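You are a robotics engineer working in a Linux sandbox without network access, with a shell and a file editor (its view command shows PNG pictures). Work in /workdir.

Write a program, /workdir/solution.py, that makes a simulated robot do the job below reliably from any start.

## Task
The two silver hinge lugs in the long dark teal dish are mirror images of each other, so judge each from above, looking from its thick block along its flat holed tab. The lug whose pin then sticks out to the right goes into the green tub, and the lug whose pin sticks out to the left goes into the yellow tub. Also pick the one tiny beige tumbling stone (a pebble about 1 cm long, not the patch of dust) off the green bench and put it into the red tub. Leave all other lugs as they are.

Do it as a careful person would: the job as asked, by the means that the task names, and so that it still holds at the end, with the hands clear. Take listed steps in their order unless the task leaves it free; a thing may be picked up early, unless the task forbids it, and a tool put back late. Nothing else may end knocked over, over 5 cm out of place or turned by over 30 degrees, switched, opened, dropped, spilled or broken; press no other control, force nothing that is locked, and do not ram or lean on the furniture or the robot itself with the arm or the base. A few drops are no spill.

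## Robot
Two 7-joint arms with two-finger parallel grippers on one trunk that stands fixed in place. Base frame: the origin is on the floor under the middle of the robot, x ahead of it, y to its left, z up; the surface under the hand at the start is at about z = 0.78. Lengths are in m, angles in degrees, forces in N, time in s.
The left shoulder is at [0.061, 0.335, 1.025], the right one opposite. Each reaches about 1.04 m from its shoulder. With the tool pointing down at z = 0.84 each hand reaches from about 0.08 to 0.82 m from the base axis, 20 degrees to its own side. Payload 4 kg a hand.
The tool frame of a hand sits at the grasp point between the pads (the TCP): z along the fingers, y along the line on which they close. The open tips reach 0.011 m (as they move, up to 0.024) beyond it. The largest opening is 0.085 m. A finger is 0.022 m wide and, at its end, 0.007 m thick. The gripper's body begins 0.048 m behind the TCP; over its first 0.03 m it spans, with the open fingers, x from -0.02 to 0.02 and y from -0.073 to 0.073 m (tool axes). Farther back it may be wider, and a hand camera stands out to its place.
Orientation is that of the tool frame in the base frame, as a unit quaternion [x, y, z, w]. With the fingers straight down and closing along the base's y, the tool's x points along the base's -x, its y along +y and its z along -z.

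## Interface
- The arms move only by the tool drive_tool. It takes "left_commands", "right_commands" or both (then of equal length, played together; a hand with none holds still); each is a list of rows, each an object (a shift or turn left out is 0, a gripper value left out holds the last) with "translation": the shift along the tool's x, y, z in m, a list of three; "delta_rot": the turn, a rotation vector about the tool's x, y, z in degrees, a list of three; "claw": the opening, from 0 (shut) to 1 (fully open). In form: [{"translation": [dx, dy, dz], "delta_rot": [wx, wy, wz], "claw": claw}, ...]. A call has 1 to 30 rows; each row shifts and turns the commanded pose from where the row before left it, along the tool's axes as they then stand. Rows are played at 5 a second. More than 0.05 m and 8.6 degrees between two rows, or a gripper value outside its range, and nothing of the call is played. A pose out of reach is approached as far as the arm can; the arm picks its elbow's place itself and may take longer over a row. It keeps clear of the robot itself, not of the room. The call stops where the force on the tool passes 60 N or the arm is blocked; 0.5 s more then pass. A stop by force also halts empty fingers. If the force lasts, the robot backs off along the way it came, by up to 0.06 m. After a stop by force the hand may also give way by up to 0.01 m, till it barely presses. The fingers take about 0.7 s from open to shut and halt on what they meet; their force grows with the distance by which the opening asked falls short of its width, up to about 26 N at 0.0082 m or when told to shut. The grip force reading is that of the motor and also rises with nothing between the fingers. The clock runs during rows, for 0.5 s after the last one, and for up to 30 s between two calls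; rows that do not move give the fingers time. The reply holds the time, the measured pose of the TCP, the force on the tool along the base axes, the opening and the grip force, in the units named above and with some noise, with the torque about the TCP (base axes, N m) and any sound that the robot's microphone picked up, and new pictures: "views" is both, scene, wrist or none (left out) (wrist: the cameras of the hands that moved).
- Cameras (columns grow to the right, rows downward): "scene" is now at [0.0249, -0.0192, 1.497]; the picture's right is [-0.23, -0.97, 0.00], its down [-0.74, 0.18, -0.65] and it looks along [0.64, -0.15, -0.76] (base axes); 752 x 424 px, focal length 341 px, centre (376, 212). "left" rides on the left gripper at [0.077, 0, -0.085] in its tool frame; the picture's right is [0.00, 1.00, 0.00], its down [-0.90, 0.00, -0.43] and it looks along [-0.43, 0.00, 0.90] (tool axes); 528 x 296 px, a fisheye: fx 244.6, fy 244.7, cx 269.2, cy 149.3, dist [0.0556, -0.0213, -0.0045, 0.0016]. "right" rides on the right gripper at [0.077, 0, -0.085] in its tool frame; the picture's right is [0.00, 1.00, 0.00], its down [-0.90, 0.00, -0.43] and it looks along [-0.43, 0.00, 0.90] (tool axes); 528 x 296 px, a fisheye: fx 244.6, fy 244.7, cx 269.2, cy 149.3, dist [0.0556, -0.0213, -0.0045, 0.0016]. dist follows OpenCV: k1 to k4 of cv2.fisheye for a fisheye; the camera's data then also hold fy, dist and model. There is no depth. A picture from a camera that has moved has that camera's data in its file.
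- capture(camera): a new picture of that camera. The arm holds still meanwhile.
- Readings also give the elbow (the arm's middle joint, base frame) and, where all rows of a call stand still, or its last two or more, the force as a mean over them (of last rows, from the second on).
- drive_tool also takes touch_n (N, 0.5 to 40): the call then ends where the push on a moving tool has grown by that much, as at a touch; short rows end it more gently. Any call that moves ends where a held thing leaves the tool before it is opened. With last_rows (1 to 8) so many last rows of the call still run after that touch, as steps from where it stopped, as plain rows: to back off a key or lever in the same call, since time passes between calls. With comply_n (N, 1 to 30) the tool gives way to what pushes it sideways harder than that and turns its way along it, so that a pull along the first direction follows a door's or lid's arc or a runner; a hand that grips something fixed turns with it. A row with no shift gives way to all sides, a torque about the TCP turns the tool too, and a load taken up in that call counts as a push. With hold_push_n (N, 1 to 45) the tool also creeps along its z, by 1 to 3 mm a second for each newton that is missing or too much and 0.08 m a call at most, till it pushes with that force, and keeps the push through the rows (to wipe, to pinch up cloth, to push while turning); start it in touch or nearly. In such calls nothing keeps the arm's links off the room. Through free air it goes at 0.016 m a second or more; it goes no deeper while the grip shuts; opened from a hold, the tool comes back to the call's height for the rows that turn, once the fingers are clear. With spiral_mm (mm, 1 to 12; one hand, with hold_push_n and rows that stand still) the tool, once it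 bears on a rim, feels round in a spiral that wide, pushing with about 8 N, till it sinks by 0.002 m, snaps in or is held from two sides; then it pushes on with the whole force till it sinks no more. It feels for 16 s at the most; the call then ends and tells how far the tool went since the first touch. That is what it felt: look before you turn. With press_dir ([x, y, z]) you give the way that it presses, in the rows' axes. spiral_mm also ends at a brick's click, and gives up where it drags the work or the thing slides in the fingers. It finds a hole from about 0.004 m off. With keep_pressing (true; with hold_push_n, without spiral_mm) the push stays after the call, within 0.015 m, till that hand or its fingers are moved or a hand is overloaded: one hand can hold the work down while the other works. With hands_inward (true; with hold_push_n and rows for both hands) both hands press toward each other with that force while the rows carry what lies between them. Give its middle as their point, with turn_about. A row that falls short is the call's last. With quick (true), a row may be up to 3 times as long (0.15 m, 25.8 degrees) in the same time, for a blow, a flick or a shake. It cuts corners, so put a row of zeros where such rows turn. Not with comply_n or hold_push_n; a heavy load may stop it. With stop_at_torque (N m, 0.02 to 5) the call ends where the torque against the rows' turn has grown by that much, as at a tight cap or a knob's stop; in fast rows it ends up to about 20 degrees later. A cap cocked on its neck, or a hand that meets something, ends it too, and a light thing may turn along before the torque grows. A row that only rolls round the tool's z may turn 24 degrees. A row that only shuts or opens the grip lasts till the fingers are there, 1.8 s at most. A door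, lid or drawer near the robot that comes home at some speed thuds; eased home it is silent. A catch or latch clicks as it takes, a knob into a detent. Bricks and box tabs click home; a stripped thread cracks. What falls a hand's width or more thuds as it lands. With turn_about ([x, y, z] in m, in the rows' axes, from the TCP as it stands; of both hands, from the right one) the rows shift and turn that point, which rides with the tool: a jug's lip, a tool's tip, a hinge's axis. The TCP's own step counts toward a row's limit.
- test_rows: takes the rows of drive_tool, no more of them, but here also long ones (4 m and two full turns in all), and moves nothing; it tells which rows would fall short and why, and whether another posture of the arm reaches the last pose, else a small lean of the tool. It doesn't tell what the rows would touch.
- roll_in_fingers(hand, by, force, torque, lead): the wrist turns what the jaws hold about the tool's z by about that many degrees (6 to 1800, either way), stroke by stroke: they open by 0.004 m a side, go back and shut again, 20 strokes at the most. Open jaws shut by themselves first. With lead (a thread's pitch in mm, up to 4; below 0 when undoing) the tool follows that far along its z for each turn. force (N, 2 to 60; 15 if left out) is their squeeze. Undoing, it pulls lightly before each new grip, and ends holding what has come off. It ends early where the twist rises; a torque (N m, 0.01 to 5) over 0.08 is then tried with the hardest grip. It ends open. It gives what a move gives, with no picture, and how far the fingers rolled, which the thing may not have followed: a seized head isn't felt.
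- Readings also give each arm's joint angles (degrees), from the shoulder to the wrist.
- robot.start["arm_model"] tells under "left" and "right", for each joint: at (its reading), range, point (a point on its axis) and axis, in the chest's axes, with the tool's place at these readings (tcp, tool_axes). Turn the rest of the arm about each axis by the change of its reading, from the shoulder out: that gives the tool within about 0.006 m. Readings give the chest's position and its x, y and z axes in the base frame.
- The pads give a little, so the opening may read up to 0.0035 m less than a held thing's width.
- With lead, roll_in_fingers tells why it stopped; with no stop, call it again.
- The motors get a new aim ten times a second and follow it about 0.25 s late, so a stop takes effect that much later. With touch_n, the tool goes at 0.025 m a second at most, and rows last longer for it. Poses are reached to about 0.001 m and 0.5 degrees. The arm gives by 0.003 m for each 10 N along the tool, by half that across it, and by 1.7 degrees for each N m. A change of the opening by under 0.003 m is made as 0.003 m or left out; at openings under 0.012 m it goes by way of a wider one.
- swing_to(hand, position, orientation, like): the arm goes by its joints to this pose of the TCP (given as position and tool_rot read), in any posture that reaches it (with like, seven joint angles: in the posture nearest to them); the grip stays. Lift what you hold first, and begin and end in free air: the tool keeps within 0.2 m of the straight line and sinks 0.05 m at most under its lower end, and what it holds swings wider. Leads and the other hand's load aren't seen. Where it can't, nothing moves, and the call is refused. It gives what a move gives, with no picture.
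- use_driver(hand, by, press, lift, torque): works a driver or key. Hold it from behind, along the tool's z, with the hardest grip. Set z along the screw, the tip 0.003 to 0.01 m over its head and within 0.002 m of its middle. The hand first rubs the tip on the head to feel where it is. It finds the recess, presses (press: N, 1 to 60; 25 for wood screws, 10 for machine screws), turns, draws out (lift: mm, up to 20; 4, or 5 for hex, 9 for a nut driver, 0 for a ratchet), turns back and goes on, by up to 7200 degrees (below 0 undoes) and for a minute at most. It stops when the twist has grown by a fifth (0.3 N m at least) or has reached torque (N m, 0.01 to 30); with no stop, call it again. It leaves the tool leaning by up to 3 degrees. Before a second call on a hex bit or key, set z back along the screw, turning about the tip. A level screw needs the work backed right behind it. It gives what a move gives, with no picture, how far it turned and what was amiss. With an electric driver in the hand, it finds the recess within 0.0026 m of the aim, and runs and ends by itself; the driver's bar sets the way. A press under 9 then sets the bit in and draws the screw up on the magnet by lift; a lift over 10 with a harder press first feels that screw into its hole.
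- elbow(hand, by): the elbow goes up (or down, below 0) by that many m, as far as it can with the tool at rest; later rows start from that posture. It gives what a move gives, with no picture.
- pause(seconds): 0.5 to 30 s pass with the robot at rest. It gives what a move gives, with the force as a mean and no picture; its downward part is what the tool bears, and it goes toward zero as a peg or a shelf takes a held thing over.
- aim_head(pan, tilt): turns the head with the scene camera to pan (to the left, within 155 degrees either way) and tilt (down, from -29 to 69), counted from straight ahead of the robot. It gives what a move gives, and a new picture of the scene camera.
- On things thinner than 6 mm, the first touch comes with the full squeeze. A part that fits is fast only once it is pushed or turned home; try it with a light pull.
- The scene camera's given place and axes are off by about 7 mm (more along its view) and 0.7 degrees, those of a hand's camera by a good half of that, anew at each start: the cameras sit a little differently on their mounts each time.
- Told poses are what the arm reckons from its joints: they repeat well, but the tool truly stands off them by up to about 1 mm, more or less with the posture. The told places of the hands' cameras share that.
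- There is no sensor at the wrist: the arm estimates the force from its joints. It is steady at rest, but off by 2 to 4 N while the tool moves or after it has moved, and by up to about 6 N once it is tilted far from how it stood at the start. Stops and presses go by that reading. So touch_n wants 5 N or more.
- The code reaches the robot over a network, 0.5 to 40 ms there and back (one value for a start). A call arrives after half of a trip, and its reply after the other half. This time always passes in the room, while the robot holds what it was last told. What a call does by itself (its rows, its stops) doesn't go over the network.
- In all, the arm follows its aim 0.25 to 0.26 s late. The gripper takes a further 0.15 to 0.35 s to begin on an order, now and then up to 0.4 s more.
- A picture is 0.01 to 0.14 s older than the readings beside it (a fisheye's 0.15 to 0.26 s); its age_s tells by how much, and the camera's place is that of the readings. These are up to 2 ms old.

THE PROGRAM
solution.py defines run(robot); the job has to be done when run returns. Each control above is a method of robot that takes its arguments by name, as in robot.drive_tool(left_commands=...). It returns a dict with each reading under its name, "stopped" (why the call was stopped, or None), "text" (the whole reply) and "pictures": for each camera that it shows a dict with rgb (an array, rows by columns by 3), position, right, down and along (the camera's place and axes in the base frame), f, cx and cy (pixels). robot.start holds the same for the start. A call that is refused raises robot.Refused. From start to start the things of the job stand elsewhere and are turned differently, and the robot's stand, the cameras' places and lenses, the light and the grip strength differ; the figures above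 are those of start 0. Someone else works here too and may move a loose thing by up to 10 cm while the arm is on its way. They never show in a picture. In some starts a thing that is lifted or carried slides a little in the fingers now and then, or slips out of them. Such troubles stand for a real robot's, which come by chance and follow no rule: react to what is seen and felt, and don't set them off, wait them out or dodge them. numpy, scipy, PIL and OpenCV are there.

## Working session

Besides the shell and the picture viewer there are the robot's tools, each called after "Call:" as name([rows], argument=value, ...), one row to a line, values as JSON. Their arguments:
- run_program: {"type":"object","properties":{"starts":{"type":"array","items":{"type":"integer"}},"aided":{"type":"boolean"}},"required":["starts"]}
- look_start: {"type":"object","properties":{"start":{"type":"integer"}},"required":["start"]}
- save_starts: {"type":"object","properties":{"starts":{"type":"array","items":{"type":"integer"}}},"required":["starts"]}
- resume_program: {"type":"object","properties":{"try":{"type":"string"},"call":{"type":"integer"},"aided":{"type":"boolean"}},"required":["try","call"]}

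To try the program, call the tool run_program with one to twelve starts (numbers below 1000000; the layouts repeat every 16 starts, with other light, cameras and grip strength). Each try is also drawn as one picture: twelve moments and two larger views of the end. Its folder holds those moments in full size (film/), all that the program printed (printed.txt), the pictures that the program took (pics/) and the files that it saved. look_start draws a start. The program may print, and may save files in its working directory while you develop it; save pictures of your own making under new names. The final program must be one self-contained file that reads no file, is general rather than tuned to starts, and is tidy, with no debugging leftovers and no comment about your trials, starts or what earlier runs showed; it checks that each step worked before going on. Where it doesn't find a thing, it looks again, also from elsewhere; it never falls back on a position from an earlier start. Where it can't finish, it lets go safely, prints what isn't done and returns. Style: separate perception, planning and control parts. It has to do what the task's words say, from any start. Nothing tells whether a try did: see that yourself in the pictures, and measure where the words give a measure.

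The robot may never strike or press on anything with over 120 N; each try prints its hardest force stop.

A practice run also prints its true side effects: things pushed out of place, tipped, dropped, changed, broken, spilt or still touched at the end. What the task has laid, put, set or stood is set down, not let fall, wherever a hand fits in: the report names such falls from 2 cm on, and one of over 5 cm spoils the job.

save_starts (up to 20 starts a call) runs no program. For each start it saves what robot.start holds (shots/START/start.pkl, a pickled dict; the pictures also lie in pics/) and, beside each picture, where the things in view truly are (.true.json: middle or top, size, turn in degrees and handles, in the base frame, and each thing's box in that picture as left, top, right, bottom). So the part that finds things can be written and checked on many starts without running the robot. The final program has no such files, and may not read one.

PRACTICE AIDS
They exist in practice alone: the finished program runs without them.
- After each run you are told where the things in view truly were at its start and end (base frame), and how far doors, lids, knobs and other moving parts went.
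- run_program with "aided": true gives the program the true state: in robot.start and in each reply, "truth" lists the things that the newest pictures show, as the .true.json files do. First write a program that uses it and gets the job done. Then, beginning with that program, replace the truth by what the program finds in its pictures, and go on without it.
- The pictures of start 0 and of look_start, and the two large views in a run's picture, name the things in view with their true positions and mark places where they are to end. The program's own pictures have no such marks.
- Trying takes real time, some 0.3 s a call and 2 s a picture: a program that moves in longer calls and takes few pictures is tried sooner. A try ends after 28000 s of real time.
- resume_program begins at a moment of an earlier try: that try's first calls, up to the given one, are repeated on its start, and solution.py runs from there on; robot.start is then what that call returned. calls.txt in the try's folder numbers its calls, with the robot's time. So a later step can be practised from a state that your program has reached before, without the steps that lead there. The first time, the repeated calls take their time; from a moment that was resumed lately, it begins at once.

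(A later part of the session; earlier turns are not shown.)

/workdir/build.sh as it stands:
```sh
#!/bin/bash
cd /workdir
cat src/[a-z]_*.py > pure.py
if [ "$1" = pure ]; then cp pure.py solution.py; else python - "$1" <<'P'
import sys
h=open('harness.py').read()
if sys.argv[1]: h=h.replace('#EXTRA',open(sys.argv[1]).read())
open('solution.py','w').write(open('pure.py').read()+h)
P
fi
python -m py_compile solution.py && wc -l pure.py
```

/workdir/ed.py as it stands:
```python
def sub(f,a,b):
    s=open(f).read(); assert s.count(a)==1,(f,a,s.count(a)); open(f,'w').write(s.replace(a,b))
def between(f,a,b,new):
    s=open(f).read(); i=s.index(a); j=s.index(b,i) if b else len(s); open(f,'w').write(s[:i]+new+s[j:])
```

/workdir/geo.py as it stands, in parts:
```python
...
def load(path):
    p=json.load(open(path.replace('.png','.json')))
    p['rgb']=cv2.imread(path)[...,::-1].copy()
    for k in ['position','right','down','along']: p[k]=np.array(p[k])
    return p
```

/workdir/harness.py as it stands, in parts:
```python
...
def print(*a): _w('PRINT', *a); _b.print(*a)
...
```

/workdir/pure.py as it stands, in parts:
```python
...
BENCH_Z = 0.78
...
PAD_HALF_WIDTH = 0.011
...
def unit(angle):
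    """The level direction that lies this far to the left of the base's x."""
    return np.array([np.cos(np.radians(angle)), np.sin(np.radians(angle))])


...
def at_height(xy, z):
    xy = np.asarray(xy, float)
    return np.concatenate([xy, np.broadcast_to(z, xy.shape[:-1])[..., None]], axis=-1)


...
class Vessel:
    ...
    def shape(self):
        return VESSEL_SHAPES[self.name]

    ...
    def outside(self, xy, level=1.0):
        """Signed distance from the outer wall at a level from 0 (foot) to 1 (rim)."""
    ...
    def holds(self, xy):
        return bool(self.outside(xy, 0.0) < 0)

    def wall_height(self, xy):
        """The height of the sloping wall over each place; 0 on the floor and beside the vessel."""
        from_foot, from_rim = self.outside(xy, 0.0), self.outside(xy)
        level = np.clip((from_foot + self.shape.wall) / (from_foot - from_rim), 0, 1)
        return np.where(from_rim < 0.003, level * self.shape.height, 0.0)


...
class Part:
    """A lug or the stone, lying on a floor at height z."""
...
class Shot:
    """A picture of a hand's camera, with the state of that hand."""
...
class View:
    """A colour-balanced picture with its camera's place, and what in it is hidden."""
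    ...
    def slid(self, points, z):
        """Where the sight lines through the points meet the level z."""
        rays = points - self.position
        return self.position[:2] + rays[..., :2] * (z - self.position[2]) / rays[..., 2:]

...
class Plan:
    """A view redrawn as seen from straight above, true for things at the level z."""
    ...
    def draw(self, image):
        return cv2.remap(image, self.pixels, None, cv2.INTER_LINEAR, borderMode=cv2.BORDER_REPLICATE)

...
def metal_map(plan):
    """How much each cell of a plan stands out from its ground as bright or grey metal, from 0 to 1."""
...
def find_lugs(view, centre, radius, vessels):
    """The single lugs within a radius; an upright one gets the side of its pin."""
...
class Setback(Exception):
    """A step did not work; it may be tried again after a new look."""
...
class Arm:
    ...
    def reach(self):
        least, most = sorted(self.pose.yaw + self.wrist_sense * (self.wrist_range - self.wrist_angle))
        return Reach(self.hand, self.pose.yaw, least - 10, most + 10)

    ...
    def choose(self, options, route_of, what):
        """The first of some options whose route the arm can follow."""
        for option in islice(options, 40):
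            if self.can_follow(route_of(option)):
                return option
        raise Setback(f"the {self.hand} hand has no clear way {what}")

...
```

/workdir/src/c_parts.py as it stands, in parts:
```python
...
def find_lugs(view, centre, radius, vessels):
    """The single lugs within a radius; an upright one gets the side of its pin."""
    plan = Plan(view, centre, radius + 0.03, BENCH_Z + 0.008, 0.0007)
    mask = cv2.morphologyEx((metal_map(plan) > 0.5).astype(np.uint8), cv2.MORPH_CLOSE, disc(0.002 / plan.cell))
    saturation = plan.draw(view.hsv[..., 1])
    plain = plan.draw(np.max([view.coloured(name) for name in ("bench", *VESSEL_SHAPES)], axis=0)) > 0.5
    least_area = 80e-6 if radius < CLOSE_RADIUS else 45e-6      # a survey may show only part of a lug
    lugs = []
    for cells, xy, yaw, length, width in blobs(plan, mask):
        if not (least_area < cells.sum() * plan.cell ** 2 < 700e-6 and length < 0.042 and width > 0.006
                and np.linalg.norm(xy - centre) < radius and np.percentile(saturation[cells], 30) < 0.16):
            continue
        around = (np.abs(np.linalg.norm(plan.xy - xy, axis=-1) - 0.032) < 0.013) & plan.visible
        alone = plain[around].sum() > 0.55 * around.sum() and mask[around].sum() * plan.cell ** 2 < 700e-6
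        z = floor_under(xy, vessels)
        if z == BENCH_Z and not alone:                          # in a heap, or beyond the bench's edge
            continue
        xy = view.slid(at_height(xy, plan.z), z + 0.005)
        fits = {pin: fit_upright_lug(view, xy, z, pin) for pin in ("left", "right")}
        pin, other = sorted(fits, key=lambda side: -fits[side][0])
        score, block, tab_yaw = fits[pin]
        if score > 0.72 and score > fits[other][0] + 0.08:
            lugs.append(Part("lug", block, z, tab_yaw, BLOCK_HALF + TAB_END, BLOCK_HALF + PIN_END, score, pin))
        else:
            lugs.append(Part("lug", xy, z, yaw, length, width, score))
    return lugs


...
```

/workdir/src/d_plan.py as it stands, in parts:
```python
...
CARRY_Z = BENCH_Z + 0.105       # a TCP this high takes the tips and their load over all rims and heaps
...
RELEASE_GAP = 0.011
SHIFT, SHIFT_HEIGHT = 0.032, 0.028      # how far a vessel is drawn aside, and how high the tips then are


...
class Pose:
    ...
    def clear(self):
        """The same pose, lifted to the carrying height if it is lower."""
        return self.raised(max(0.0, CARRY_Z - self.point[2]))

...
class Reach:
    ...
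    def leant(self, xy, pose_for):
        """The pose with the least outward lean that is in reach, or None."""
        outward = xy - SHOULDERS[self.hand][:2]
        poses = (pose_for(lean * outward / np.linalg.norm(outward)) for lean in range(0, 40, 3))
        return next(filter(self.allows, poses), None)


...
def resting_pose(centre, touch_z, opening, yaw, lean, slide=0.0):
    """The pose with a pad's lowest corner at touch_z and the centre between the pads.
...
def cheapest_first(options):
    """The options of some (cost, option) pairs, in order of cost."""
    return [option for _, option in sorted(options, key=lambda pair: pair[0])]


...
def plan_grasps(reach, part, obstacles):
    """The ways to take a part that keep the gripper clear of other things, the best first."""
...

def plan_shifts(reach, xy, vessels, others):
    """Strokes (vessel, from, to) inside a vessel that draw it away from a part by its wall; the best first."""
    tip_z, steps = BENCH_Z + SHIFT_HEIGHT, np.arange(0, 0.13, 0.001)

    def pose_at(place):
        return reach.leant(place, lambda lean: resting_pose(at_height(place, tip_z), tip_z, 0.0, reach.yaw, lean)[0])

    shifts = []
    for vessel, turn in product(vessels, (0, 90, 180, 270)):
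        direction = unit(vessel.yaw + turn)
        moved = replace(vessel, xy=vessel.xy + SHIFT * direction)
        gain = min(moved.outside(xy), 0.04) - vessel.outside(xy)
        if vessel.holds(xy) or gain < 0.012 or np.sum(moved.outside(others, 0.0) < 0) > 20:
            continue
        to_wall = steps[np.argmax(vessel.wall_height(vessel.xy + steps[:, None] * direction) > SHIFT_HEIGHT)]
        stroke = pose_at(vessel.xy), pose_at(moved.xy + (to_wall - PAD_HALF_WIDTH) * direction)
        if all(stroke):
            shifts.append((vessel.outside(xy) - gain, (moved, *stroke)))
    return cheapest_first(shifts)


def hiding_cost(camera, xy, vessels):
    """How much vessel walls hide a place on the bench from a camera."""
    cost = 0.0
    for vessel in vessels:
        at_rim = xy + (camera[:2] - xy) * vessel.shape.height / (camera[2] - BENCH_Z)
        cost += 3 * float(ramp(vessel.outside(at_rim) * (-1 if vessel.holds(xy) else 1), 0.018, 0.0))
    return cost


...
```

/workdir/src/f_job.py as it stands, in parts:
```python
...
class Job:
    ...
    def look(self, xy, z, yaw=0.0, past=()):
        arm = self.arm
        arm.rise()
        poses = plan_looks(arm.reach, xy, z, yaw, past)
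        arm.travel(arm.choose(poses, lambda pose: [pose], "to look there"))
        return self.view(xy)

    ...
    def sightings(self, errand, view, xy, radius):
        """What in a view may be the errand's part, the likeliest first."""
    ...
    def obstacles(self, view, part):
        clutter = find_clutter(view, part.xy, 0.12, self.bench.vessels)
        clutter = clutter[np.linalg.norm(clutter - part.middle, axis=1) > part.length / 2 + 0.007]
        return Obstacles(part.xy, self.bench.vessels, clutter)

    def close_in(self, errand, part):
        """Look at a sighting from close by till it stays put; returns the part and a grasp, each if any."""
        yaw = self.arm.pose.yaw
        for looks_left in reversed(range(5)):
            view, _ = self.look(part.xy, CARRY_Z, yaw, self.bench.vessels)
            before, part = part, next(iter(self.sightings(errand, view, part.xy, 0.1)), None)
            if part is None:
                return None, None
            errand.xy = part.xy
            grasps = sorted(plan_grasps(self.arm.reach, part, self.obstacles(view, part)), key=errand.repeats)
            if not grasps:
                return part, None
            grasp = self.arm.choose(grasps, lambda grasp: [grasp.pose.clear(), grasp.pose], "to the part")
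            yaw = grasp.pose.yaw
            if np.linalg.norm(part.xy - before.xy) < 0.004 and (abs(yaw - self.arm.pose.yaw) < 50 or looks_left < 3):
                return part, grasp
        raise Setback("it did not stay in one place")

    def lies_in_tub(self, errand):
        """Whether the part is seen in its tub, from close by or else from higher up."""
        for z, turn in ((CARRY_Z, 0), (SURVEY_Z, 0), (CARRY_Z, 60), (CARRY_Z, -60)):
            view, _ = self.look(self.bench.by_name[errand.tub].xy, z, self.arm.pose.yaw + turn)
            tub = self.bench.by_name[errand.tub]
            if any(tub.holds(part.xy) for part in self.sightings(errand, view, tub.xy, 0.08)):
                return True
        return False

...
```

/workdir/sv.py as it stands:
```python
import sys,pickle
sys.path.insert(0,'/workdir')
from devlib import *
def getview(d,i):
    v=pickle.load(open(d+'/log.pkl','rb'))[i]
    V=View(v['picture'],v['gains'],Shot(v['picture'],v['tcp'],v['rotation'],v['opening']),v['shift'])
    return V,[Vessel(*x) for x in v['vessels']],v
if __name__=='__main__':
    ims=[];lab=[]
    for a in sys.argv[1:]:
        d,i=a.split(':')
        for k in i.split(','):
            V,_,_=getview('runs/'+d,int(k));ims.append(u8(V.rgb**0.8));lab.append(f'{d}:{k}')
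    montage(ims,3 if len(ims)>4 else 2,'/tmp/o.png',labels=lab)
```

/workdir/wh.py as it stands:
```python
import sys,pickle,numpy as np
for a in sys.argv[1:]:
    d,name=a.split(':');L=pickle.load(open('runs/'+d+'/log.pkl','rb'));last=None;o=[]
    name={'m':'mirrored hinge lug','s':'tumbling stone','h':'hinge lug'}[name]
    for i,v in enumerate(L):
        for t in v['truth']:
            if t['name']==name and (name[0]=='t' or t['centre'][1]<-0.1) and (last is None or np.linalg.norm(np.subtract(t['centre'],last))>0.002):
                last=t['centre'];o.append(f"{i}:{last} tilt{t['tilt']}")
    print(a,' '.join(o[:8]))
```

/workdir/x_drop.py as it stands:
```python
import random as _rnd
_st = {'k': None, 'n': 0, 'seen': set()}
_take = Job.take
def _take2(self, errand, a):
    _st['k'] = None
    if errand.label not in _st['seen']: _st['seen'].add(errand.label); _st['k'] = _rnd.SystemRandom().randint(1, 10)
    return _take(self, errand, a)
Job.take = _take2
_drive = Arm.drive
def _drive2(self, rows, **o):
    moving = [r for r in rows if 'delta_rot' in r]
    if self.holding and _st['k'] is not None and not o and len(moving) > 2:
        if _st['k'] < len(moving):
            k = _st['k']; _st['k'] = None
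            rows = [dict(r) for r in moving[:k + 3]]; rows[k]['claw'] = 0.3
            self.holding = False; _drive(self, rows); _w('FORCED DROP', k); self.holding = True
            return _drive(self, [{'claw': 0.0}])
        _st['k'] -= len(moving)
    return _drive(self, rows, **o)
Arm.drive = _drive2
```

Call:
resume_program(try="016_start48", call=127, aided=true)

```text
start 48: the program crashed; ended at 159 s after 1 calls; force stops 0; side effects: stone is still touched; picture: runs/017_start48/film.png
truly, at the start (base frame, m): hinge lug middle [0.605, -0.32, 0.792], turned -90.0 degrees; good tub middle [0.77, -0.18, 0.807], turned -90.0 degrees; mirrored hinge lug middle [0.615, -0.38, 0.792], turned -90.0 degrees; mirror tub middle [0.766, -0.371, 0.807], turned -25.0 degrees; scrap tub middle [0.575, 0.12, 0.807], turned -90.0 degrees; dark teal weighing dish middle [0.61, -0.34, 0.802], turned -90.0 degrees; hinge lug middle [0.688, -0.039, 0.808], turned 158.0 degrees; hinge lug middle [0.694, -0.036, 0.802], turned 34.0 degrees; hinge lug middle [0.712, -0.037, 0.814], turned 107.0 degrees; hinge lug middle [0.69, -0.013, 0.808], turned 80.0 degrees; hinge lug middle [0.68, -0.024, 0.781], turned 114.0 degrees; hinge lug middle [0.732, -0.065, 0.796], turned 138.0 degrees; hinge lug middle [0.712, -0.005, 0.803], turned 97.0 degrees
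truly, at the end (base frame, m): hinge lug middle [0.765, -0.19, 0.792], turned -88.0 degrees; good tub middle [0.77, -0.18, 0.807], turned -90.0 degrees; mirrored hinge lug middle [0.788, -0.373, 0.792], turned -25.0 degrees; mirror tub middle [0.766, -0.371, 0.807], turned -25.0 degrees; tumbling stone middle [0.606, 0.271, 0.867], turned 172.0 degrees; scrap tub middle [0.575, 0.12, 0.807], turned -90.0 degrees; hinge lug middle [0.603, 0.341, 0.799], turned -160.0 degrees; hinge lug middle [0.588, 0.333, 0.794], turned 135.0 degrees; hinge lug middle [0.627, 0.348, 0.793], turned 38.0 degrees; hinge lug middle [0.615, 0.328, 0.79], turned -74.0 degrees; hinge lug middle [0.617, 0.357, 0.807], turned 88.0 degrees; hinge lug middle [0.58, 0.338, 0.788], turned 67.0 degrees; hinge lug middle [0.584, 0.347, 0.792], turned -84.0 degrees; hinge lug middle [0.633, 0.356, 0.782], turned 29.0 degrees; hinge lug middle [0.606, 0.363, 0.788], turned 98.0 degrees; hinge lug middle [0.622, 0.368, 0.783], turned 34.0 degrees
Traceback (most recent call last):
  File "solution.py", line 1333, in run
    show()
    ~~~~^^
  File "solution.py", line 1332, in show
    print(r['time_s'], r['left_position'], r['left_wrist_force'], [(t['name'], t['centre']) for t in r['truth'] if t['name'] in ('scrap tub', 'tumbling stone')])
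          ~^^^^^^^^^^
KeyError: 'time_s'
```

```bash
cd /workdir && sed -i "s/print(r\['time_s'\], r\['left_position'\], r\['left_wrist_force'\], /print(arm.pose.point.round(3), /; s/for t in r\['truth'\] if/for t in r.get('truth', []) if/" solution.py && tail -11 solution.py
```

```text
def run(robot):
    arm = Arm.__new__(Arm); arm.robot, arm.hand, arm.holding, arm.pose = robot, 'left', True, Pose(np.zeros(3), 0.0)
    arm.read(robot.start)
    def show():
        r = robot.capture(camera='left')
        print(arm.pose.point.round(3), [(t['name'], t['centre']) for t in r.get('truth', []) if t['name'] in ('scrap tub', 'tumbling stone')])
    show()
    arm.move(Pose(np.array([0.5741, 0.1207, 0.885]), 11.0), 0.1)
    show(); show()
    robot.pause(seconds=2); show()
    arm.move(arm.pose.raised(0.1), 0.1); show()
```

Call:
resume_program(try="016_start48", call=127, aided=true)

```text
start 48: the program ran to its end; ended at 166 s after 8 calls; force stops 0; side effects: stone is still touched; picture: runs/018_start48/film.png
truly, at the start (base frame, m): hinge lug middle [0.605, -0.32, 0.792], turned -90.0 degrees; good tub middle [0.77, -0.18, 0.807], turned -90.0 degrees; mirrored hinge lug middle [0.615, -0.38, 0.792], turned -90.0 degrees; mirror tub middle [0.766, -0.371, 0.807], turned -25.0 degrees; scrap tub middle [0.575, 0.12, 0.807], turned -90.0 degrees; dark teal weighing dish middle [0.61, -0.34, 0.802], turned -90.0 degrees; hinge lug middle [0.688, -0.039, 0.808], turned 158.0 degrees; hinge lug middle [0.694, -0.036, 0.802], turned 34.0 degrees; hinge lug middle [0.712, -0.037, 0.814], turned 107.0 degrees; hinge lug middle [0.69, -0.013, 0.808], turned 80.0 degrees; hinge lug middle [0.68, -0.024, 0.781], turned 114.0 degrees;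 hinge lug middle [0.732, -0.065, 0.796], turned 138.0 degrees; hinge lug middle [0.712, -0.005, 0.803], turned 97.0 degrees
truly, at the end (base frame, m): hinge lug middle [0.765, -0.19, 0.792], turned -88.0 degrees; good tub middle [0.77, -0.18, 0.807], turned -90.0 degrees; mirrored hinge lug middle [0.788, -0.373, 0.792], turned -25.0 degrees; mirror tub middle [0.766, -0.371, 0.807], turned -25.0 degrees; tumbling stone middle [0.575, 0.121, 0.966], turned -172.0 degrees; scrap tub middle [0.575, 0.12, 0.807], turned -90.0 degrees; hinge lug middle [0.675, 0.048, 0.798], turned -35.0 degrees; hinge lug middle [0.676, 0.06, 0.788], turned -56.0 degrees; hinge lug middle [0.689, 0.083, 0.794], turned -132.0 degrees; hinge lug middle [0.679, 0.03, 0.793], turned -19.0 degrees; hinge lug middle [0.701, 0.06, 0.796], turned 23.0 degrees; hinge lug middle [0.713, 0.059, 0.793], turned 137.0 degrees; pinless hinge lug middle [0.69, 0.048, 0.793], turned 93.0 degrees; hinge lug middle [0.689, 0.018, 0.8], turned 131.0 degrees; hinge lug middle [0.71, 0.084, 0.791], turned -127.0 degrees; hinge lug middle [0.715, 0.119, 0.786], turned 148.0 degrees
[0.604 0.272 0.886] [('tumbling stone', [0.606, 0.271, 0.867]), ('scrap tub', [0.575, 0.12, 0.807])]
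[0.574 0.121 0.885] [('tumbling stone', [0.576, 0.121, 0.866]), ('scrap tub', [0.575, 0.12, 0.807])]
[0.574 0.121 0.885] [('tumbling stone', [0.576, 0.121, 0.866]), ('scrap tub', [0.575, 0.12, 0.807])]
[0.574 0.121 0.885] [('tumbling stone', [0.576, 0.121, 0.866]), ('scrap tub', [0.575, 0.12, 0.807])]
[0.574 0.121 0.985] [('tumbling stone', [0.575, 0.121, 0.966]), ('scrap tub', [0.575, 0.12, 0.807])]
```

```bash
cd /workdir && cp pure.py solution.py && cat >> solution.py <<'E'

def run(robot):
    def show():
        r = robot.capture(camera='left')
        print([(t['name'], t['centre']) for t in r.get('truth', []) if t['name'] in ('scrap tub', 'tumbling stone')])
    show()
    for _ in range(4):
        robot.pause(seconds=0.5); show()
E
```

```text
(no output)
```

Call:
resume_program(try="016_start48", call=129, aided=true)

```text
start 48: the program ran to its end; ended at 166 s after 9 calls; force stops 0; side effects: tub scrap was pushed out of place; stone was dropped, not set down; tumbling stone was let fall 6 cm into its place; picture: runs/019_start48/film.png
truly, at the start (base frame, m): hinge lug middle [0.605, -0.32, 0.792], turned -90.0 degrees; good tub middle [0.77, -0.18, 0.807], turned -90.0 degrees; mirrored hinge lug middle [0.615, -0.38, 0.792], turned -90.0 degrees; mirror tub middle [0.766, -0.371, 0.807], turned -25.0 degrees; scrap tub middle [0.575, 0.12, 0.807], turned -90.0 degrees; dark teal weighing dish middle [0.61, -0.34, 0.802], turned -90.0 degrees; hinge lug middle [0.688, -0.039, 0.808], turned 158.0 degrees; hinge lug middle [0.694, -0.036, 0.802], turned 34.0 degrees; hinge lug middle [0.712, -0.037, 0.814], turned 107.0 degrees; hinge lug middle [0.69, -0.013, 0.808], turned 80.0 degrees; hinge lug middle [0.68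, -0.024, 0.781], turned 114.0 degrees; hinge lug middle [0.732, -0.065, 0.796], turned 138.0 degrees; hinge lug middle [0.712, -0.005, 0.803], turned 97.0 degrees
truly, at the end (base frame, m): hinge lug middle [0.765, -0.19, 0.792], turned -88.0 degrees; good tub middle [0.77, -0.18, 0.807], turned -90.0 degrees; mirrored hinge lug middle [0.788, -0.373, 0.792], turned -25.0 degrees; mirror tub middle [0.766, -0.371, 0.807], turned -25.0 degrees; tumbling stone middle [0.645, 0.122, 0.787], turned 177.0 degrees; scrap tub middle [0.629, 0.172, 0.807], turned -92.0 degrees; hinge lug middle [0.676, 0.06, 0.788], turned -56.0 degrees; hinge lug middle [0.675, 0.048, 0.798], turned -35.0 degrees; hinge lug middle [0.679, 0.03, 0.793], turned -19.0 degrees; hinge lug middle [0.701, 0.06, 0.796], turned 23.0 degrees; hinge lug middle [0.713, 0.059, 0.793], turned 137.0 degrees; hinge lug middle [0.686, 0.018, 0.79], turned -140.0 degrees; hinge lug middle [0.689, 0.018, 0.8], turned 131.0 degrees; hinge lug middle [0.707, 0.032, 0.808], turned 140.0 degrees; hinge lug middle [0.741, 0.146, 0.796], turned -83.0 degrees; hinge lug middle [0.69, -0.013, 0.808], turned 80.0 degrees
[('scrap tub', [0.622, 0.166, 0.808])]
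[('tumbling stone', [0.645, 0.122, 0.787]), ('scrap tub', [0.629, 0.172, 0.807])]
[('tumbling stone', [0.645, 0.122, 0.787]), ('scrap tub', [0.629, 0.172, 0.807])]
[('tumbling stone', [0.645, 0.122, 0.787]), ('scrap tub', [0.629, 0.172, 0.807])]
[('tumbling stone', [0.645, 0.122, 0.787]), ('scrap tub', [0.629, 0.172, 0.807])]
```

```bash
cd /workdir && python wh.py 016_start55:m 016_start57:m | cut -c1-400; awk '/FORCED DROP/{n++} n==2' runs/016_start55/out.txt | head -42 | cut -c1-200
```

```text
016_start55:m 0:[0.615, -0.28, 0.792] tilt0 12:[0.659, -0.329, 0.788] tilt0 18:[0.76, -0.339, 0.866] tilt5 19:[0.757, -0.34, 0.792] tilt0
016_start57:m 0:[0.565, -0.28, 0.792] tilt0 11:[0.603, -0.294, 0.788] tilt0 46:[0.704, -0.256, 0.865] tilt7 47:[0.702, -0.258, 0.792] tilt0
FORCED DROP 4
  drive r 1 None t 89.6 [0.7274, -0.3282, 0.8858] w 0.0 F [-1.1, -1.2, 2.1] j7 166.4  
PRINT the lug with its pin to the left: it slipped out of the fingers
  drive r 5 None t 91.2 [0.7296, -0.3284, 0.9896] w 0.0 F [0.6, -0.6, 0.8] j7 168.4  
  drive r 1 None t 92.3 [0.7296, -0.3284, 0.9897] w 0.0221 F [-0.4, -0.9, 1.6] j7 167.9  
VIEW 12 [ 0.727 -0.328] yaw 0 lean 6 dis (0.611 -0.241) 89 f0.60 d19 | gre (0.770 -0.078) 93 f0.88 d15 | yel (0.763 -0.344) 103 f0.90 d5
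   found lug (0.6545 -0.3371 0.780) yaw 22 28x21 s0.89 left
  drive r 6 None t 95.1 [0.7027, -0.4176, 0.8843] w 0.0221 F [1.6, -0.3, 1.0] j7 175.4  
VIEW 13 [ 0.655 -0.337] yaw 15 lean 0 dis (0.611 -0.242) 90 f0.93 d16 | yel (0.772 -0.341) 108 f0.43 d37
   found lug (0.6550 -0.3379 0.780) yaw 23 28x21 s0.86 left
   plan_grasps 4 best [ 0.6626 -0.3374  0.8062] yaw -7 [1. 8.] open 0.036 cost 12.70 clear 0.003
  drive r 1 None t 98.0 [0.7027, -0.4176, 0.8846] w 0.036 F [1.5, -0.4, 1.1] j7 175.4  
  drive r 7 None t 99.9 [0.6626, -0.337, 0.885] w 0.036 F [1.0, -1.7, 0.2] j7 140.5  
  drive r 15 9 t 102.4 [0.6631, -0.3374, 0.8503] w 0.0355 F [1.2, 0.1, 2.5] j7 139.7 stopped in row 10 (right hand): the force on the tool changed by as much as 
  drive r 28 5 t 104.0 [0.6632, -0.3378, 0.8503] w 0.036 F [0.7, -0.5, 1.5] j7 139.8 stopped in row 5 (right hand): the force on the tool changed by as much as  
  drive r 3 None t 105.1 [0.6622, -0.3369, 0.8538] w 0.036 F [0.7, 0.5, 1.6] j7 139.6  
  drive r 28 5 t 107.5 [0.6631, -0.3368, 0.8504] w 0.036 F [0.3, 0.0, 2.0] j7 140.1 stopped in row 9 (right hand): the force on the tool changed by as much as  
   felt 0.0442
PRINT the lug with its pin to the left: a finger met something on the way down
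  drive r 4 None t 108.8 [0.6621, -0.3377, 0.8847] w 0.036 F [0.5, 1.0, -1.5] j7 141.1  
  drive r 5 None t 110.3 [0.68, -0.3379, 0.9897] w 0.036 F [0.4, 0.1, 1.2] j7 154.7  
  drive r 1 None t 111.4 [0.68, -0.338, 0.9898] w 0.0221 F [0.4, -0.1, 1.2] j7 154.7  
VIEW 14 [ 0.655 -0.338] yaw 0 lean 0 dis (0.610 -0.242) 90 f0.94 d4 | yel (0.766 -0.344) 104 f0.89 d7
   found lug (0.6624 -0.3322 0.780) yaw -144 24x18 s0.70 None
  test right hand would fall short: row 1 (row 1: joint 7 at its end (1 is at the shoulder); short by 0.052 m and 12.0 degrees; another posture of the arm re
  drive r 6 None t 113.8 [0.7094, -0.413, 0.885] w 0.0221 F [1.2, 0.2, 1.1] j7 175.2  
VIEW 15 [ 0.662 -0.332] yaw 15 lean 0 dis (0.611 -0.243) 90 f0.93 d15 | yel (0.772 -0.342) 108 f0.49 d32
   found lug (0.6554 -0.3384 0.780) yaw 24 28x21 s0.87 left
   plan_grasps 0
   plan_shifts [('dish', array([ 0.578, -0.242]), array([ 0.61 , -0.242,  0.832]), array([ 0.556, -0.241,  0.832])), ('dish', array([ 0.61, -0.21]), array([ 0.61 , -0.242,  0.832]), array([ 0.611, -0.
  drive r 1 None t 116.4 [0.7094, -0.4128, 0.8852] w 0.0 F [1.1, 0.3, 1.1] j7 175.2  
  drive r 7 None t 118.4 [0.6095, -0.242, 0.8847] w 0.0 F [1.0, 1.1, 1.8] j7 142.2  
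  drive r 11 9 t 121.1 [0.6095, -0.2419, 0.8322] w 0.0 F [0.3, 0.1, 1.9] j7 140.4  
  drive r 11 9 t 123.8 [0.5569, -0.2409, 0.8329] w 0.0 F [1.1, 0.3, 0.2] j7 132.2  
  drive r 5 None t 125.3 [0.5564, -0.2414, 0.8844] w 0.0 F [0.9, 0.9, -0.1] j7 134.0  
PRINT the lug with its pin to the left: it lay too close to the dish, which was drawn aside
  drive r 7 None t 127.2 [0.6798, -0.3387, 0.9907] w 0.0 F [0.1, -0.4, -0.1] j7 153.3  
  drive r 1 None t 128.6 [0.6798, -0.3387, 0.9907] w 0.0221 F [0.2, -0.5, 0.0] j7 153.3  
VIEW 16 [ 0.655 -0.338] yaw -0 lean 0 dis (0.601 -0.242) 89 f0.95 d4 | yel (0.766 -0.344) 104 f0.89 d7
   found lug (0.6537 -0.3376 0.780) yaw 22 28x21 s0.96 left
  drive r 6 None t 130.8 [0.7013, -0.418, 0.885] w 0.0221 F [0.5, 0.6, 0.8] j7 174.1  
VIEW 17 [ 0.654 -0.338] yaw 15 lean 0 dis (0.602 -0.243) 89 f0.92 d16 | yel (0.772 -0.342) 107 f0.42 d38
```

```bash
cd /workdir && awk '/FORCED DROP/{n++} n==2' runs/016_start57/out.txt | grep -v "^  drive r [0-9]* None" | head -90 | cut -c1-170
```

```text
FORCED DROP 1
PRINT the lug with its pin to the left: it slipped out of the fingers
VIEW 11 [ 0.637 -0.265] yaw -15 lean 1 dis (0.559 -0.241) 90 f0.92 d3 | gre (0.718 -0.081) 92 f0.82 d11 | yel (0.714 -0.259) 90 f0.89 d5
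   found lug (0.6102 -0.2918 0.780) yaw 108 30x19 s0.67 None | lug (0.7361 -0.0959 0.784) yaw -40 28x21 s0.87 right | lug (0.7595 -0.1568 0.780) yaw 178 36x9 s0.50 None
VIEW 12 [ 0.61  -0.292] yaw -45 lean 0 dis (0.562 -0.237) 90 f0.84 d6 | gre (0.721 -0.087) 89 f0.91 d10 | yel (0.716 -0.256) 89 f0.92 d7
   found lug (0.6139 -0.2907 0.780) yaw 160 28x21 s0.85 left
   plan_grasps 0
   plan_shifts [('dish', array([ 0.527, -0.241]), array([ 0.559, -0.241,  0.832]), array([ 0.505, -0.24 ,  0.832]))]
  drive r 11 9 t 76.1 [0.559, -0.2405, 0.8316] w 0.0 F [0.5, 0.4, 3.5] j7 111.7  
  drive r 11 9 t 78.8 [0.5047, -0.2405, 0.8325] w 0.0 F [0.5, -1.1, 2.4] j7 109.1  
PRINT the lug with its pin to the left: it lay too close to the dish, which was drawn aside
VIEW 13 [ 0.606 -0.291] yaw -15 lean 0 dis (0.552 -0.241) 90 f0.95 d3 | gre (0.719 -0.079) 92 f0.87 d12 | yel (0.717 -0.261) 90 f0.90 d7
   found lug (0.5728 -0.4080 0.780) yaw 174 16x7 s0.50 None | lug (0.5869 -0.4743 0.780) yaw 69 21x7 s0.37 None | lug (0.6130 -0.2936 0.780) yaw 156 28x21 s0.79 left
VIEW 14 [ 0.606 -0.294] yaw -45 lean 0 dis (0.555 -0.238) 90 f0.82 d8 | gre (0.722 -0.086) 88 f0.90 d10 | yel (0.716 -0.256) 89 f0.90 d7
   found lug (0.6134 -0.2916 0.780) yaw 157 28x21 s0.90 left
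   plan_grasps 94 best [ 0.6193 -0.2943  0.8039] yaw -8 [-7.  1.] open 0.038 cost 7.15 clear 0.006
VIEW 15 [ 0.613 -0.292] yaw -23 lean 0 yel (0.718 -0.260) 89 f0.90 d8
   found 
VIEW 16 [ 0.484 -0.247] yaw -20 lean 0 dis (0.548 -0.239) 90 f0.89 d5
   found 
VIEW 17 [ 0.729 -0.336] yaw -20 lean 6 gre (0.723 -0.078) 90 f0.88 d12 | yel (0.718 -0.263) 88 f0.89 d4
   found lug (0.5597 -0.4763 0.780) yaw -135 16x7 s0.40 None | lug (0.5922 -0.4395 0.780) yaw 61 31x26 s0.41 None | lug (0.5890 -0.4749 0.780) yaw 66 23x9 s0.42 None
VIEW 18 [ 0.56  -0.476] yaw -20 lean 0 dis (0.548 -0.238) 93 f0.51 d40
   found 
VIEW 19 [ 0.651 -0.169] yaw -20 lean 0 dis (0.552 -0.239) 90 f0.95 d5 | gre (0.717 -0.081) 90 f0.78 d10 | yel (0.714 -0.257) 89 f0.88 d6
   found lug (0.7257 -0.1730 0.780) yaw 167 26x8 s0.32 None
VIEW 20 [ 0.726 -0.173] yaw -20 lean 6 gre (0.721 -0.083) 90 f0.85 d7 | yel (0.716 -0.256) 90 f0.92 d8
   found lug (0.7373 -0.0946 0.784) yaw -39 28x21 s0.94 right
VIEW 21 [ 0.562 -0.413] yaw -20 lean 0 dis (0.551 -0.243) 90 f0.94 d7 | yel (0.717 -0.264) 90 f0.86 d11
   found lug (0.5431 -0.4669 0.780) yaw 84 12x12 s0.40 None | lug (0.5541 -0.4791 0.780) yaw -156 14x7 s0.47 None | lug (0.5864 -0.4765 0.780) yaw 66 23x8 s0.44 None | lu
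VIEW 22 [ 0.611 -0.296] yaw -35 lean 0 dis (0.553 -0.238) 91 f0.77 d10 | gre (0.721 -0.087) 91 f0.90 d11 | yel (0.716 -0.256) 90 f0.84 d8
   found lug (0.6135 -0.2915 0.780) yaw 159 28x21 s0.93 left
   plan_grasps 70 best [ 0.6195 -0.2941  0.8039] yaw -6 [-7.  1.] open 0.038 cost 5.52 clear 0.008
VIEW 23 [ 0.613 -0.292] yaw -21 lean 0 yel (0.718 -0.260) 89 f0.90 d8
   found 
VIEW 24 [ 0.543 -0.467] yaw -21 lean 0 dis (0.549 -0.241) 92 f0.63 d32
   found lug (0.5475 -0.4716 0.780) yaw 120 32x18 s0.47 None | lug (0.5693 -0.4096 0.780) yaw 160 36x12 s0.53 None
   plan_grasps 275 best [ 0.5475 -0.4716  0.8027] yaw -45 [0. 0.] open 0.038 cost 2.78 clear 0.014
VIEW 25 [ 0.547 -0.472] yaw -46 lean 0 
   found lug (0.5857 -0.4765 0.780) yaw 66 23x9 s0.50 None
VIEW 26 [ 0.554 -0.479] yaw -46 lean 0 
   found 
PRINT the lug with its pin to the left: it was not found
VIEW 27 [ 0.547 -0.472] yaw -45 lean 0 
   found lug (0.5445 -0.4654 0.780) yaw 76 17x12 s0.42 None | lug (0.5550 -0.4789 0.780) yaw -158 13x8 s0.49 None | lug (0.5863 -0.4764 0.780) yaw 67 22x9 s0.45 None | lu
VIEW 28 [ 0.545 -0.465] yaw -45 lean 0 
   found 
VIEW 29 [ 0.555 -0.479] yaw -45 lean 0 
   found 
VIEW 30 [ 0.611 -0.296] yaw -45 lean 0 yel (0.719 -0.260) 89 f0.92 d8
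   found 
VIEW 31 [ 0.422 -0.505] yaw -75 lean 0 
   found 
VIEW 32 [ 0.673 -0.438] yaw -75 lean 0 
   found lug (0.5763 -0.4078 0.780) yaw 177 16x8 s0.48 None | lug (0.5902 -0.4745 0.780) yaw 64 23x8 s0.43 None
VIEW 33 [ 0.514 -0.346] yaw -45 lean 0 dis (0.551 -0.241) 89 f0.91 d4 | yel (0.718 -0.261) 90 f0.84 d12
   found lug (0.5591 -0.4788 0.780) yaw 115 26x20 s0.56 None | lug (0.5900 -0.4483 0.780) yaw 54 15x9 s0.35 None | lug (0.6154 -0.2913 0.780) yaw 98 16x13 s0.58 None
VIEW 34 [ 0.559 -0.479] yaw -45 lean 0 
   found 
VIEW 35 [ 0.615 -0.291] yaw -60 lean 0 dis (0.553 -0.239) 91 f0.75 d9 | yel (0.720 -0.258) 90 f0.91 d9
   found 
VIEW 36 [ 0.581 -0.597] yaw -30 lean 0 
   found lug (0.5561 -0.4824 0.780) yaw -156 14x9 s0.50 None | lug (0.5713 -0.4139 0.780) yaw -172 19x8 s0.41 None | lug (0.5874 -0.4795 0.780) yaw 67 23x9 s0.45 None | l
VIEW 37 [ 0.556 -0.482] yaw -30 lean 0 
   found 
VIEW 38 [ 0.587 -0.48 ] yaw -30 lean 0 
   found lug (0.5938 -0.4523 0.780) yaw 91 17x14 s0.43 None
   plan_grasps 431 best [ 0.5928 -0.4562  0.8036] yaw -104 [ 0. -0.] open 0.030 cost 4.31 clear 0.010
VIEW 39 [ 0.594 -0.452] yaw -104 lean 0 
   found lug (0.5747 -0.4081 0.780) yaw 159 35x12 s0.52 None | lug (0.5949 -0.4265 0.780) yaw 100 18x14 s0.44 None | lug (0.5973 -0.4494 0.780) yaw 89 16x13 s0.46 None
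   plan_grasps 389 best [ 0.5973 -0.4494  0.8039] yaw -91 [ 0. -0.] open 0.025 cost 3.76 clear 0.008
VIEW 40 [ 0.597 -0.449] yaw -91 lean 0 
   found lug (0.5745 -0.4078 0.780) yaw 160 34x12 s0.50 None | lug (0.5968 -0.4493 0.780) yaw 86 16x13 s0.46 None
VIEW 41 [ 0.595 -0.451] yaw -91 lean 0 
   found lug (0.5797 -0.4101 0.780) yaw 175 25x12 s0.51 None | lug (0.5967 -0.4492 0.780) yaw 87 16x14 s0.45 None
VIEW 42 [ 0.61  -0.291] yaw -91 lean 0 dis (0.555 -0.238) 91 f0.93 d6 | yel (0.720 -0.260) 89 f0.93 d7
   found lug (0.6151 -0.2903 0.780) yaw 162 28x21 s0.96 left
   plan_grasps 51 best [ 0.6247 -0.2928  0.8039] yaw -3 [-7.  0.] open 0.038 cost 5.35 clear 0.010
VIEW 43 [ 0.615 -0.29 ] yaw -93 lean 0 dis (0.555 -0.238) 91 f0.92 d6 | yel (0.719 -0.259) 89 f0.92 d7
   found 
PRINT the lug with its pin to the left: it was not found
VIEW 44 [ 0.615 -0.29 ] yaw -30 lean 0 dis (0.552 -0.240) 90 f0.91 d3 | gre (0.719 -0.079) 92 f0.84 d11 | yel (0.716 -0.259) 89 f0.89 d6
   found lug (0.5871 -0.4722 0.780) yaw 68 21x7 s0.34 None | lug (0.6122 -0.2916 0.780) yaw 160 28x21 s0.86 left
VIEW 45 [ 0.612 -0.292] yaw -30 lean 0 dis (0.552 -0.239) 92 f0.76 d10 | gre (0.719 -0.087) 92 f0.90 d11 | yel (0.717 -0.256) 89 f0.70 d17
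   found lug (0.6130 -0.2917 0.780) yaw 159 28x21 s0.94 left
   plan_grasps 77 best [ 0.619  -0.2943  0.8039] yaw -6 [-7.  1.] open 0.038 cost 6.79 clear 0.006
  drive r 16 9 t 173.1 [0.6187, -0.2943, 0.8087] w 0.0381 F [0.9, 0.3, 1.7] j7 156.9  
  drive r 12 5 t 175.6 [0.619, -0.2941, 0.8042] w 0.0381 F [1.1, 1.0, 2.7] j7 156.9 stopped in row 10 (right hand): the force on the tool changed by as much as 
   felt 0.0003
   plan_set_downs 32 best [ 0.7156 -0.2589  0.8073] yaw -6 [0. 0.]
```

```bash
cd /workdir && cat > /tmp/b.py <<'E'
import sys,glob
sys.path.insert(0,'/workdir')
from sv import *
from multiprocessing import Pool
def job(d):
    out=[]
    L=pickle.load(open(d+'/log.pkl','rb'));done=set()
    for i,v in enumerate(L):
        key=(tuple(v['tcp'].round(2)),len(v['truth']))
        if key in done or v['hand']!='right': continue
        done.add(key)
        ves=[Vessel(*x) for x in v['vessels']];red=[x for x in ves if x.name=='red tub'][0]
        T=[t for t in v['truth'] if 'hinge lug' in t['name']]
        V=View(v['picture'],v['gains'],Shot(v['picture'],v['tcp'],v['rotation'],v['opening']),v['shift'])
        close=v['tcp'][2]<0.95
        if v['opening']<0.018: continue
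        plan=Plan(V,v['xy'],(0.1 if close else 0.2)+0.03,BENCH_Z+0.008,0.0007)
        metal=metal_map(plan)>0.5
        r,g,b=np.moveaxis(cv2.GaussianBlur(plan.draw(V.rgb),(0,0),1),-1,0)
        for l in find_lugs(V,v['xy'],0.1 if close else 0.2,ves):
            if l.z>BENCH_Z: continue
            ds=[np.linalg.norm(np.array(t['centre'][:2])-l.middle) for t in T]
            k=int(np.argmin(ds)) if ds else None
            cls='true' if k is not None and ds[k]<0.014 else 'dust' if np.linalg.norm(l.xy-red.xy-(0,-0.655))<0.07 else 'false'
            dist=np.linalg.norm(plan.xy-V.slid(at_height(l.middle,l.z+0.005),plan.z),axis=-1)
            c=(dist<l.length/2)&metal
            if not c.any(): continue
            tint=((np.minimum(r,g)-b)/g)
            wide=(dist>0.019)&(dist<0.045)&plan.visible
            out.append((d[5:],i,cls,close,l.xy,np.percentile(tint[c],30),np.percentile(tint[c],70),l.score,((tint>0.03)&(b>0.6*g)&(dist<0.045)&plan.visible).sum()*0.49))
    return out
ds=[d[9:] for d in sorted(glob.glob('/workdir/runs/01[56]*'))]
with Pool(2) as p: R=sum(p.map(job,ds),[])
pickle.dump(R,open('/tmp/R.pkl','wb'))
np.set_printoptions(suppress=True)
for cls in ('true','dust','false'):
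    A=np.array([r[5:] for r in R if r[2]==cls])
    if len(A): print(cls,len(A),'\n',np.percentile(A,[0,2,10,50,90,98,100],axis=0).T.round(2))
E
time python /tmp/b.py
```

```text
true 44 
 [[ -0.08  -0.08  -0.06  -0.03   0.     0.01   0.01]
 [ -0.03  -0.03  -0.01   0.     0.04   0.05   0.05]
 [  0.57   0.58   0.6    0.86   0.99   0.99   0.99]
 [  0.     0.     0.     6.12 145.14 740.64 895.72]]
dust 78 
 [[  -0.16   -0.11   -0.08   -0.04    0.      0.02    0.04]
 [  -0.04   -0.03   -0.01    0.02    0.06    0.07    0.08]
 [   0.39    0.39    0.43    0.5     0.55    0.58    0.59]
 [ 156.31  943.42 1015.57 1225.24 1489.75 1695.42 1870.33]]
false 73 
 [[  -0.19   -0.13   -0.09   -0.05    0.01    0.09    0.1 ]
 [  -0.12   -0.11   -0.04   -0.02    0.06    0.1     0.1 ]
 [   0.31    0.35    0.38    0.46    0.74    0.8     0.83]
 [   0.      0.     10.58 1310.75 1879.64 2264.47 2747.92]]
real	1m53.886s
user	2m25.125s
sys	0m7.218s
```

```bash
cd /workdir && python - <<'E'
from ed import *
f='src/c_parts.py'
sub(f,'''        else:
            lugs.append(Part("lug", xy, z, yaw, length, width, score))
''','''        elif score > 0.56 or z > BENCH_Z:                       # however it lies, it fits better than dust does
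            lugs.append(Part("lug", xy, z, yaw, length, width, score))
''')
f='src/d_plan.py'
sub(f,'''SHIFT, SHIFT_HEIGHT = 0.032, 0.028      # how far a vessel is drawn aside, and how high the tips then are
''','''SHIFT = 0.032                   # how far a vessel is drawn aside
''')
between(f,'def plan_shifts','def hiding_cost','''def plan_shifts(reach, xy, vessels, others):
    """Strokes (vessel, from, to) inside a vessel that draw it away from a part by its wall; the best first."""
    def pose_at(place, z):
        return reach.leant(place, lambda lean: resting_pose(at_height(place, z), z, 0.0, reach.yaw, lean)[0])

    shifts, steps = [], np.arange(0, 0.13, 0.001)
    for vessel, turn in product(vessels, (0, 90, 180, 270)):
        direction = unit(vessel.yaw + turn)
        moved = replace(vessel, xy=vessel.xy + SHIFT * direction)
        gain = min(moved.outside(xy), 0.04) - vessel.outside(xy)
        if vessel.holds(xy) or gain < 0.012 or np.sum(moved.outside(others, 0.0) < 0) > 20:
            continue
        height = 0.35 * vessel.shape.floor[1]                   # low enough to slide it, not to tip it
        to_wall = steps[np.argmax(vessel.wall_height(vessel.xy + steps[:, None] * direction) > height)]
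        stroke = [pose_at(place, BENCH_Z + height)
                  for place in (vessel.xy, moved.xy + (to_wall - PAD_HALF_WIDTH) * direction)]
        if all(stroke):
            shifts.append((vessel.outside(xy) - gain, (moved, *stroke)))
    return cheapest_first(shifts)


''')
f='src/f_job.py'
between(f,'    def close_in','    def lies_in_tub','''    def close_in(self, errand, sighting):
        """Look at a sighting from close by till it stays put; returns the part and a grasp, each if any."""
        part, grasp, yaw = None, None, self.arm.pose.yaw
        for looks_left in reversed(range(5)):
            aim = part or sighting
            view, _ = self.look(aim.xy, CARRY_Z, yaw, self.bench.vessels)
            seen = self.sightings(errand, view, aim.xy, 0.1)
            if not seen:
                return part, grasp
            part, errand.xy = seen[0], seen[0].xy
            grasps = sorted(plan_grasps(self.arm.reach, part, self.obstacles(view, part)), key=errand.repeats)
            if not grasps:
                return part, None
            grasp = self.arm.choose(grasps, lambda grasp: [grasp.pose.clear(), grasp.pose], "to the part")
            yaw = grasp.pose.yaw
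            facing = abs(yaw - self.arm.pose.yaw) < 50 or looks_left < 3
            if facing and np.linalg.norm(part.middle - aim.middle) < 0.004:
                return part, grasp
        raise Setback("it did not stay in one place")

''')
E
./build.sh x_drop.py
```

```text
1327 pure.py
```

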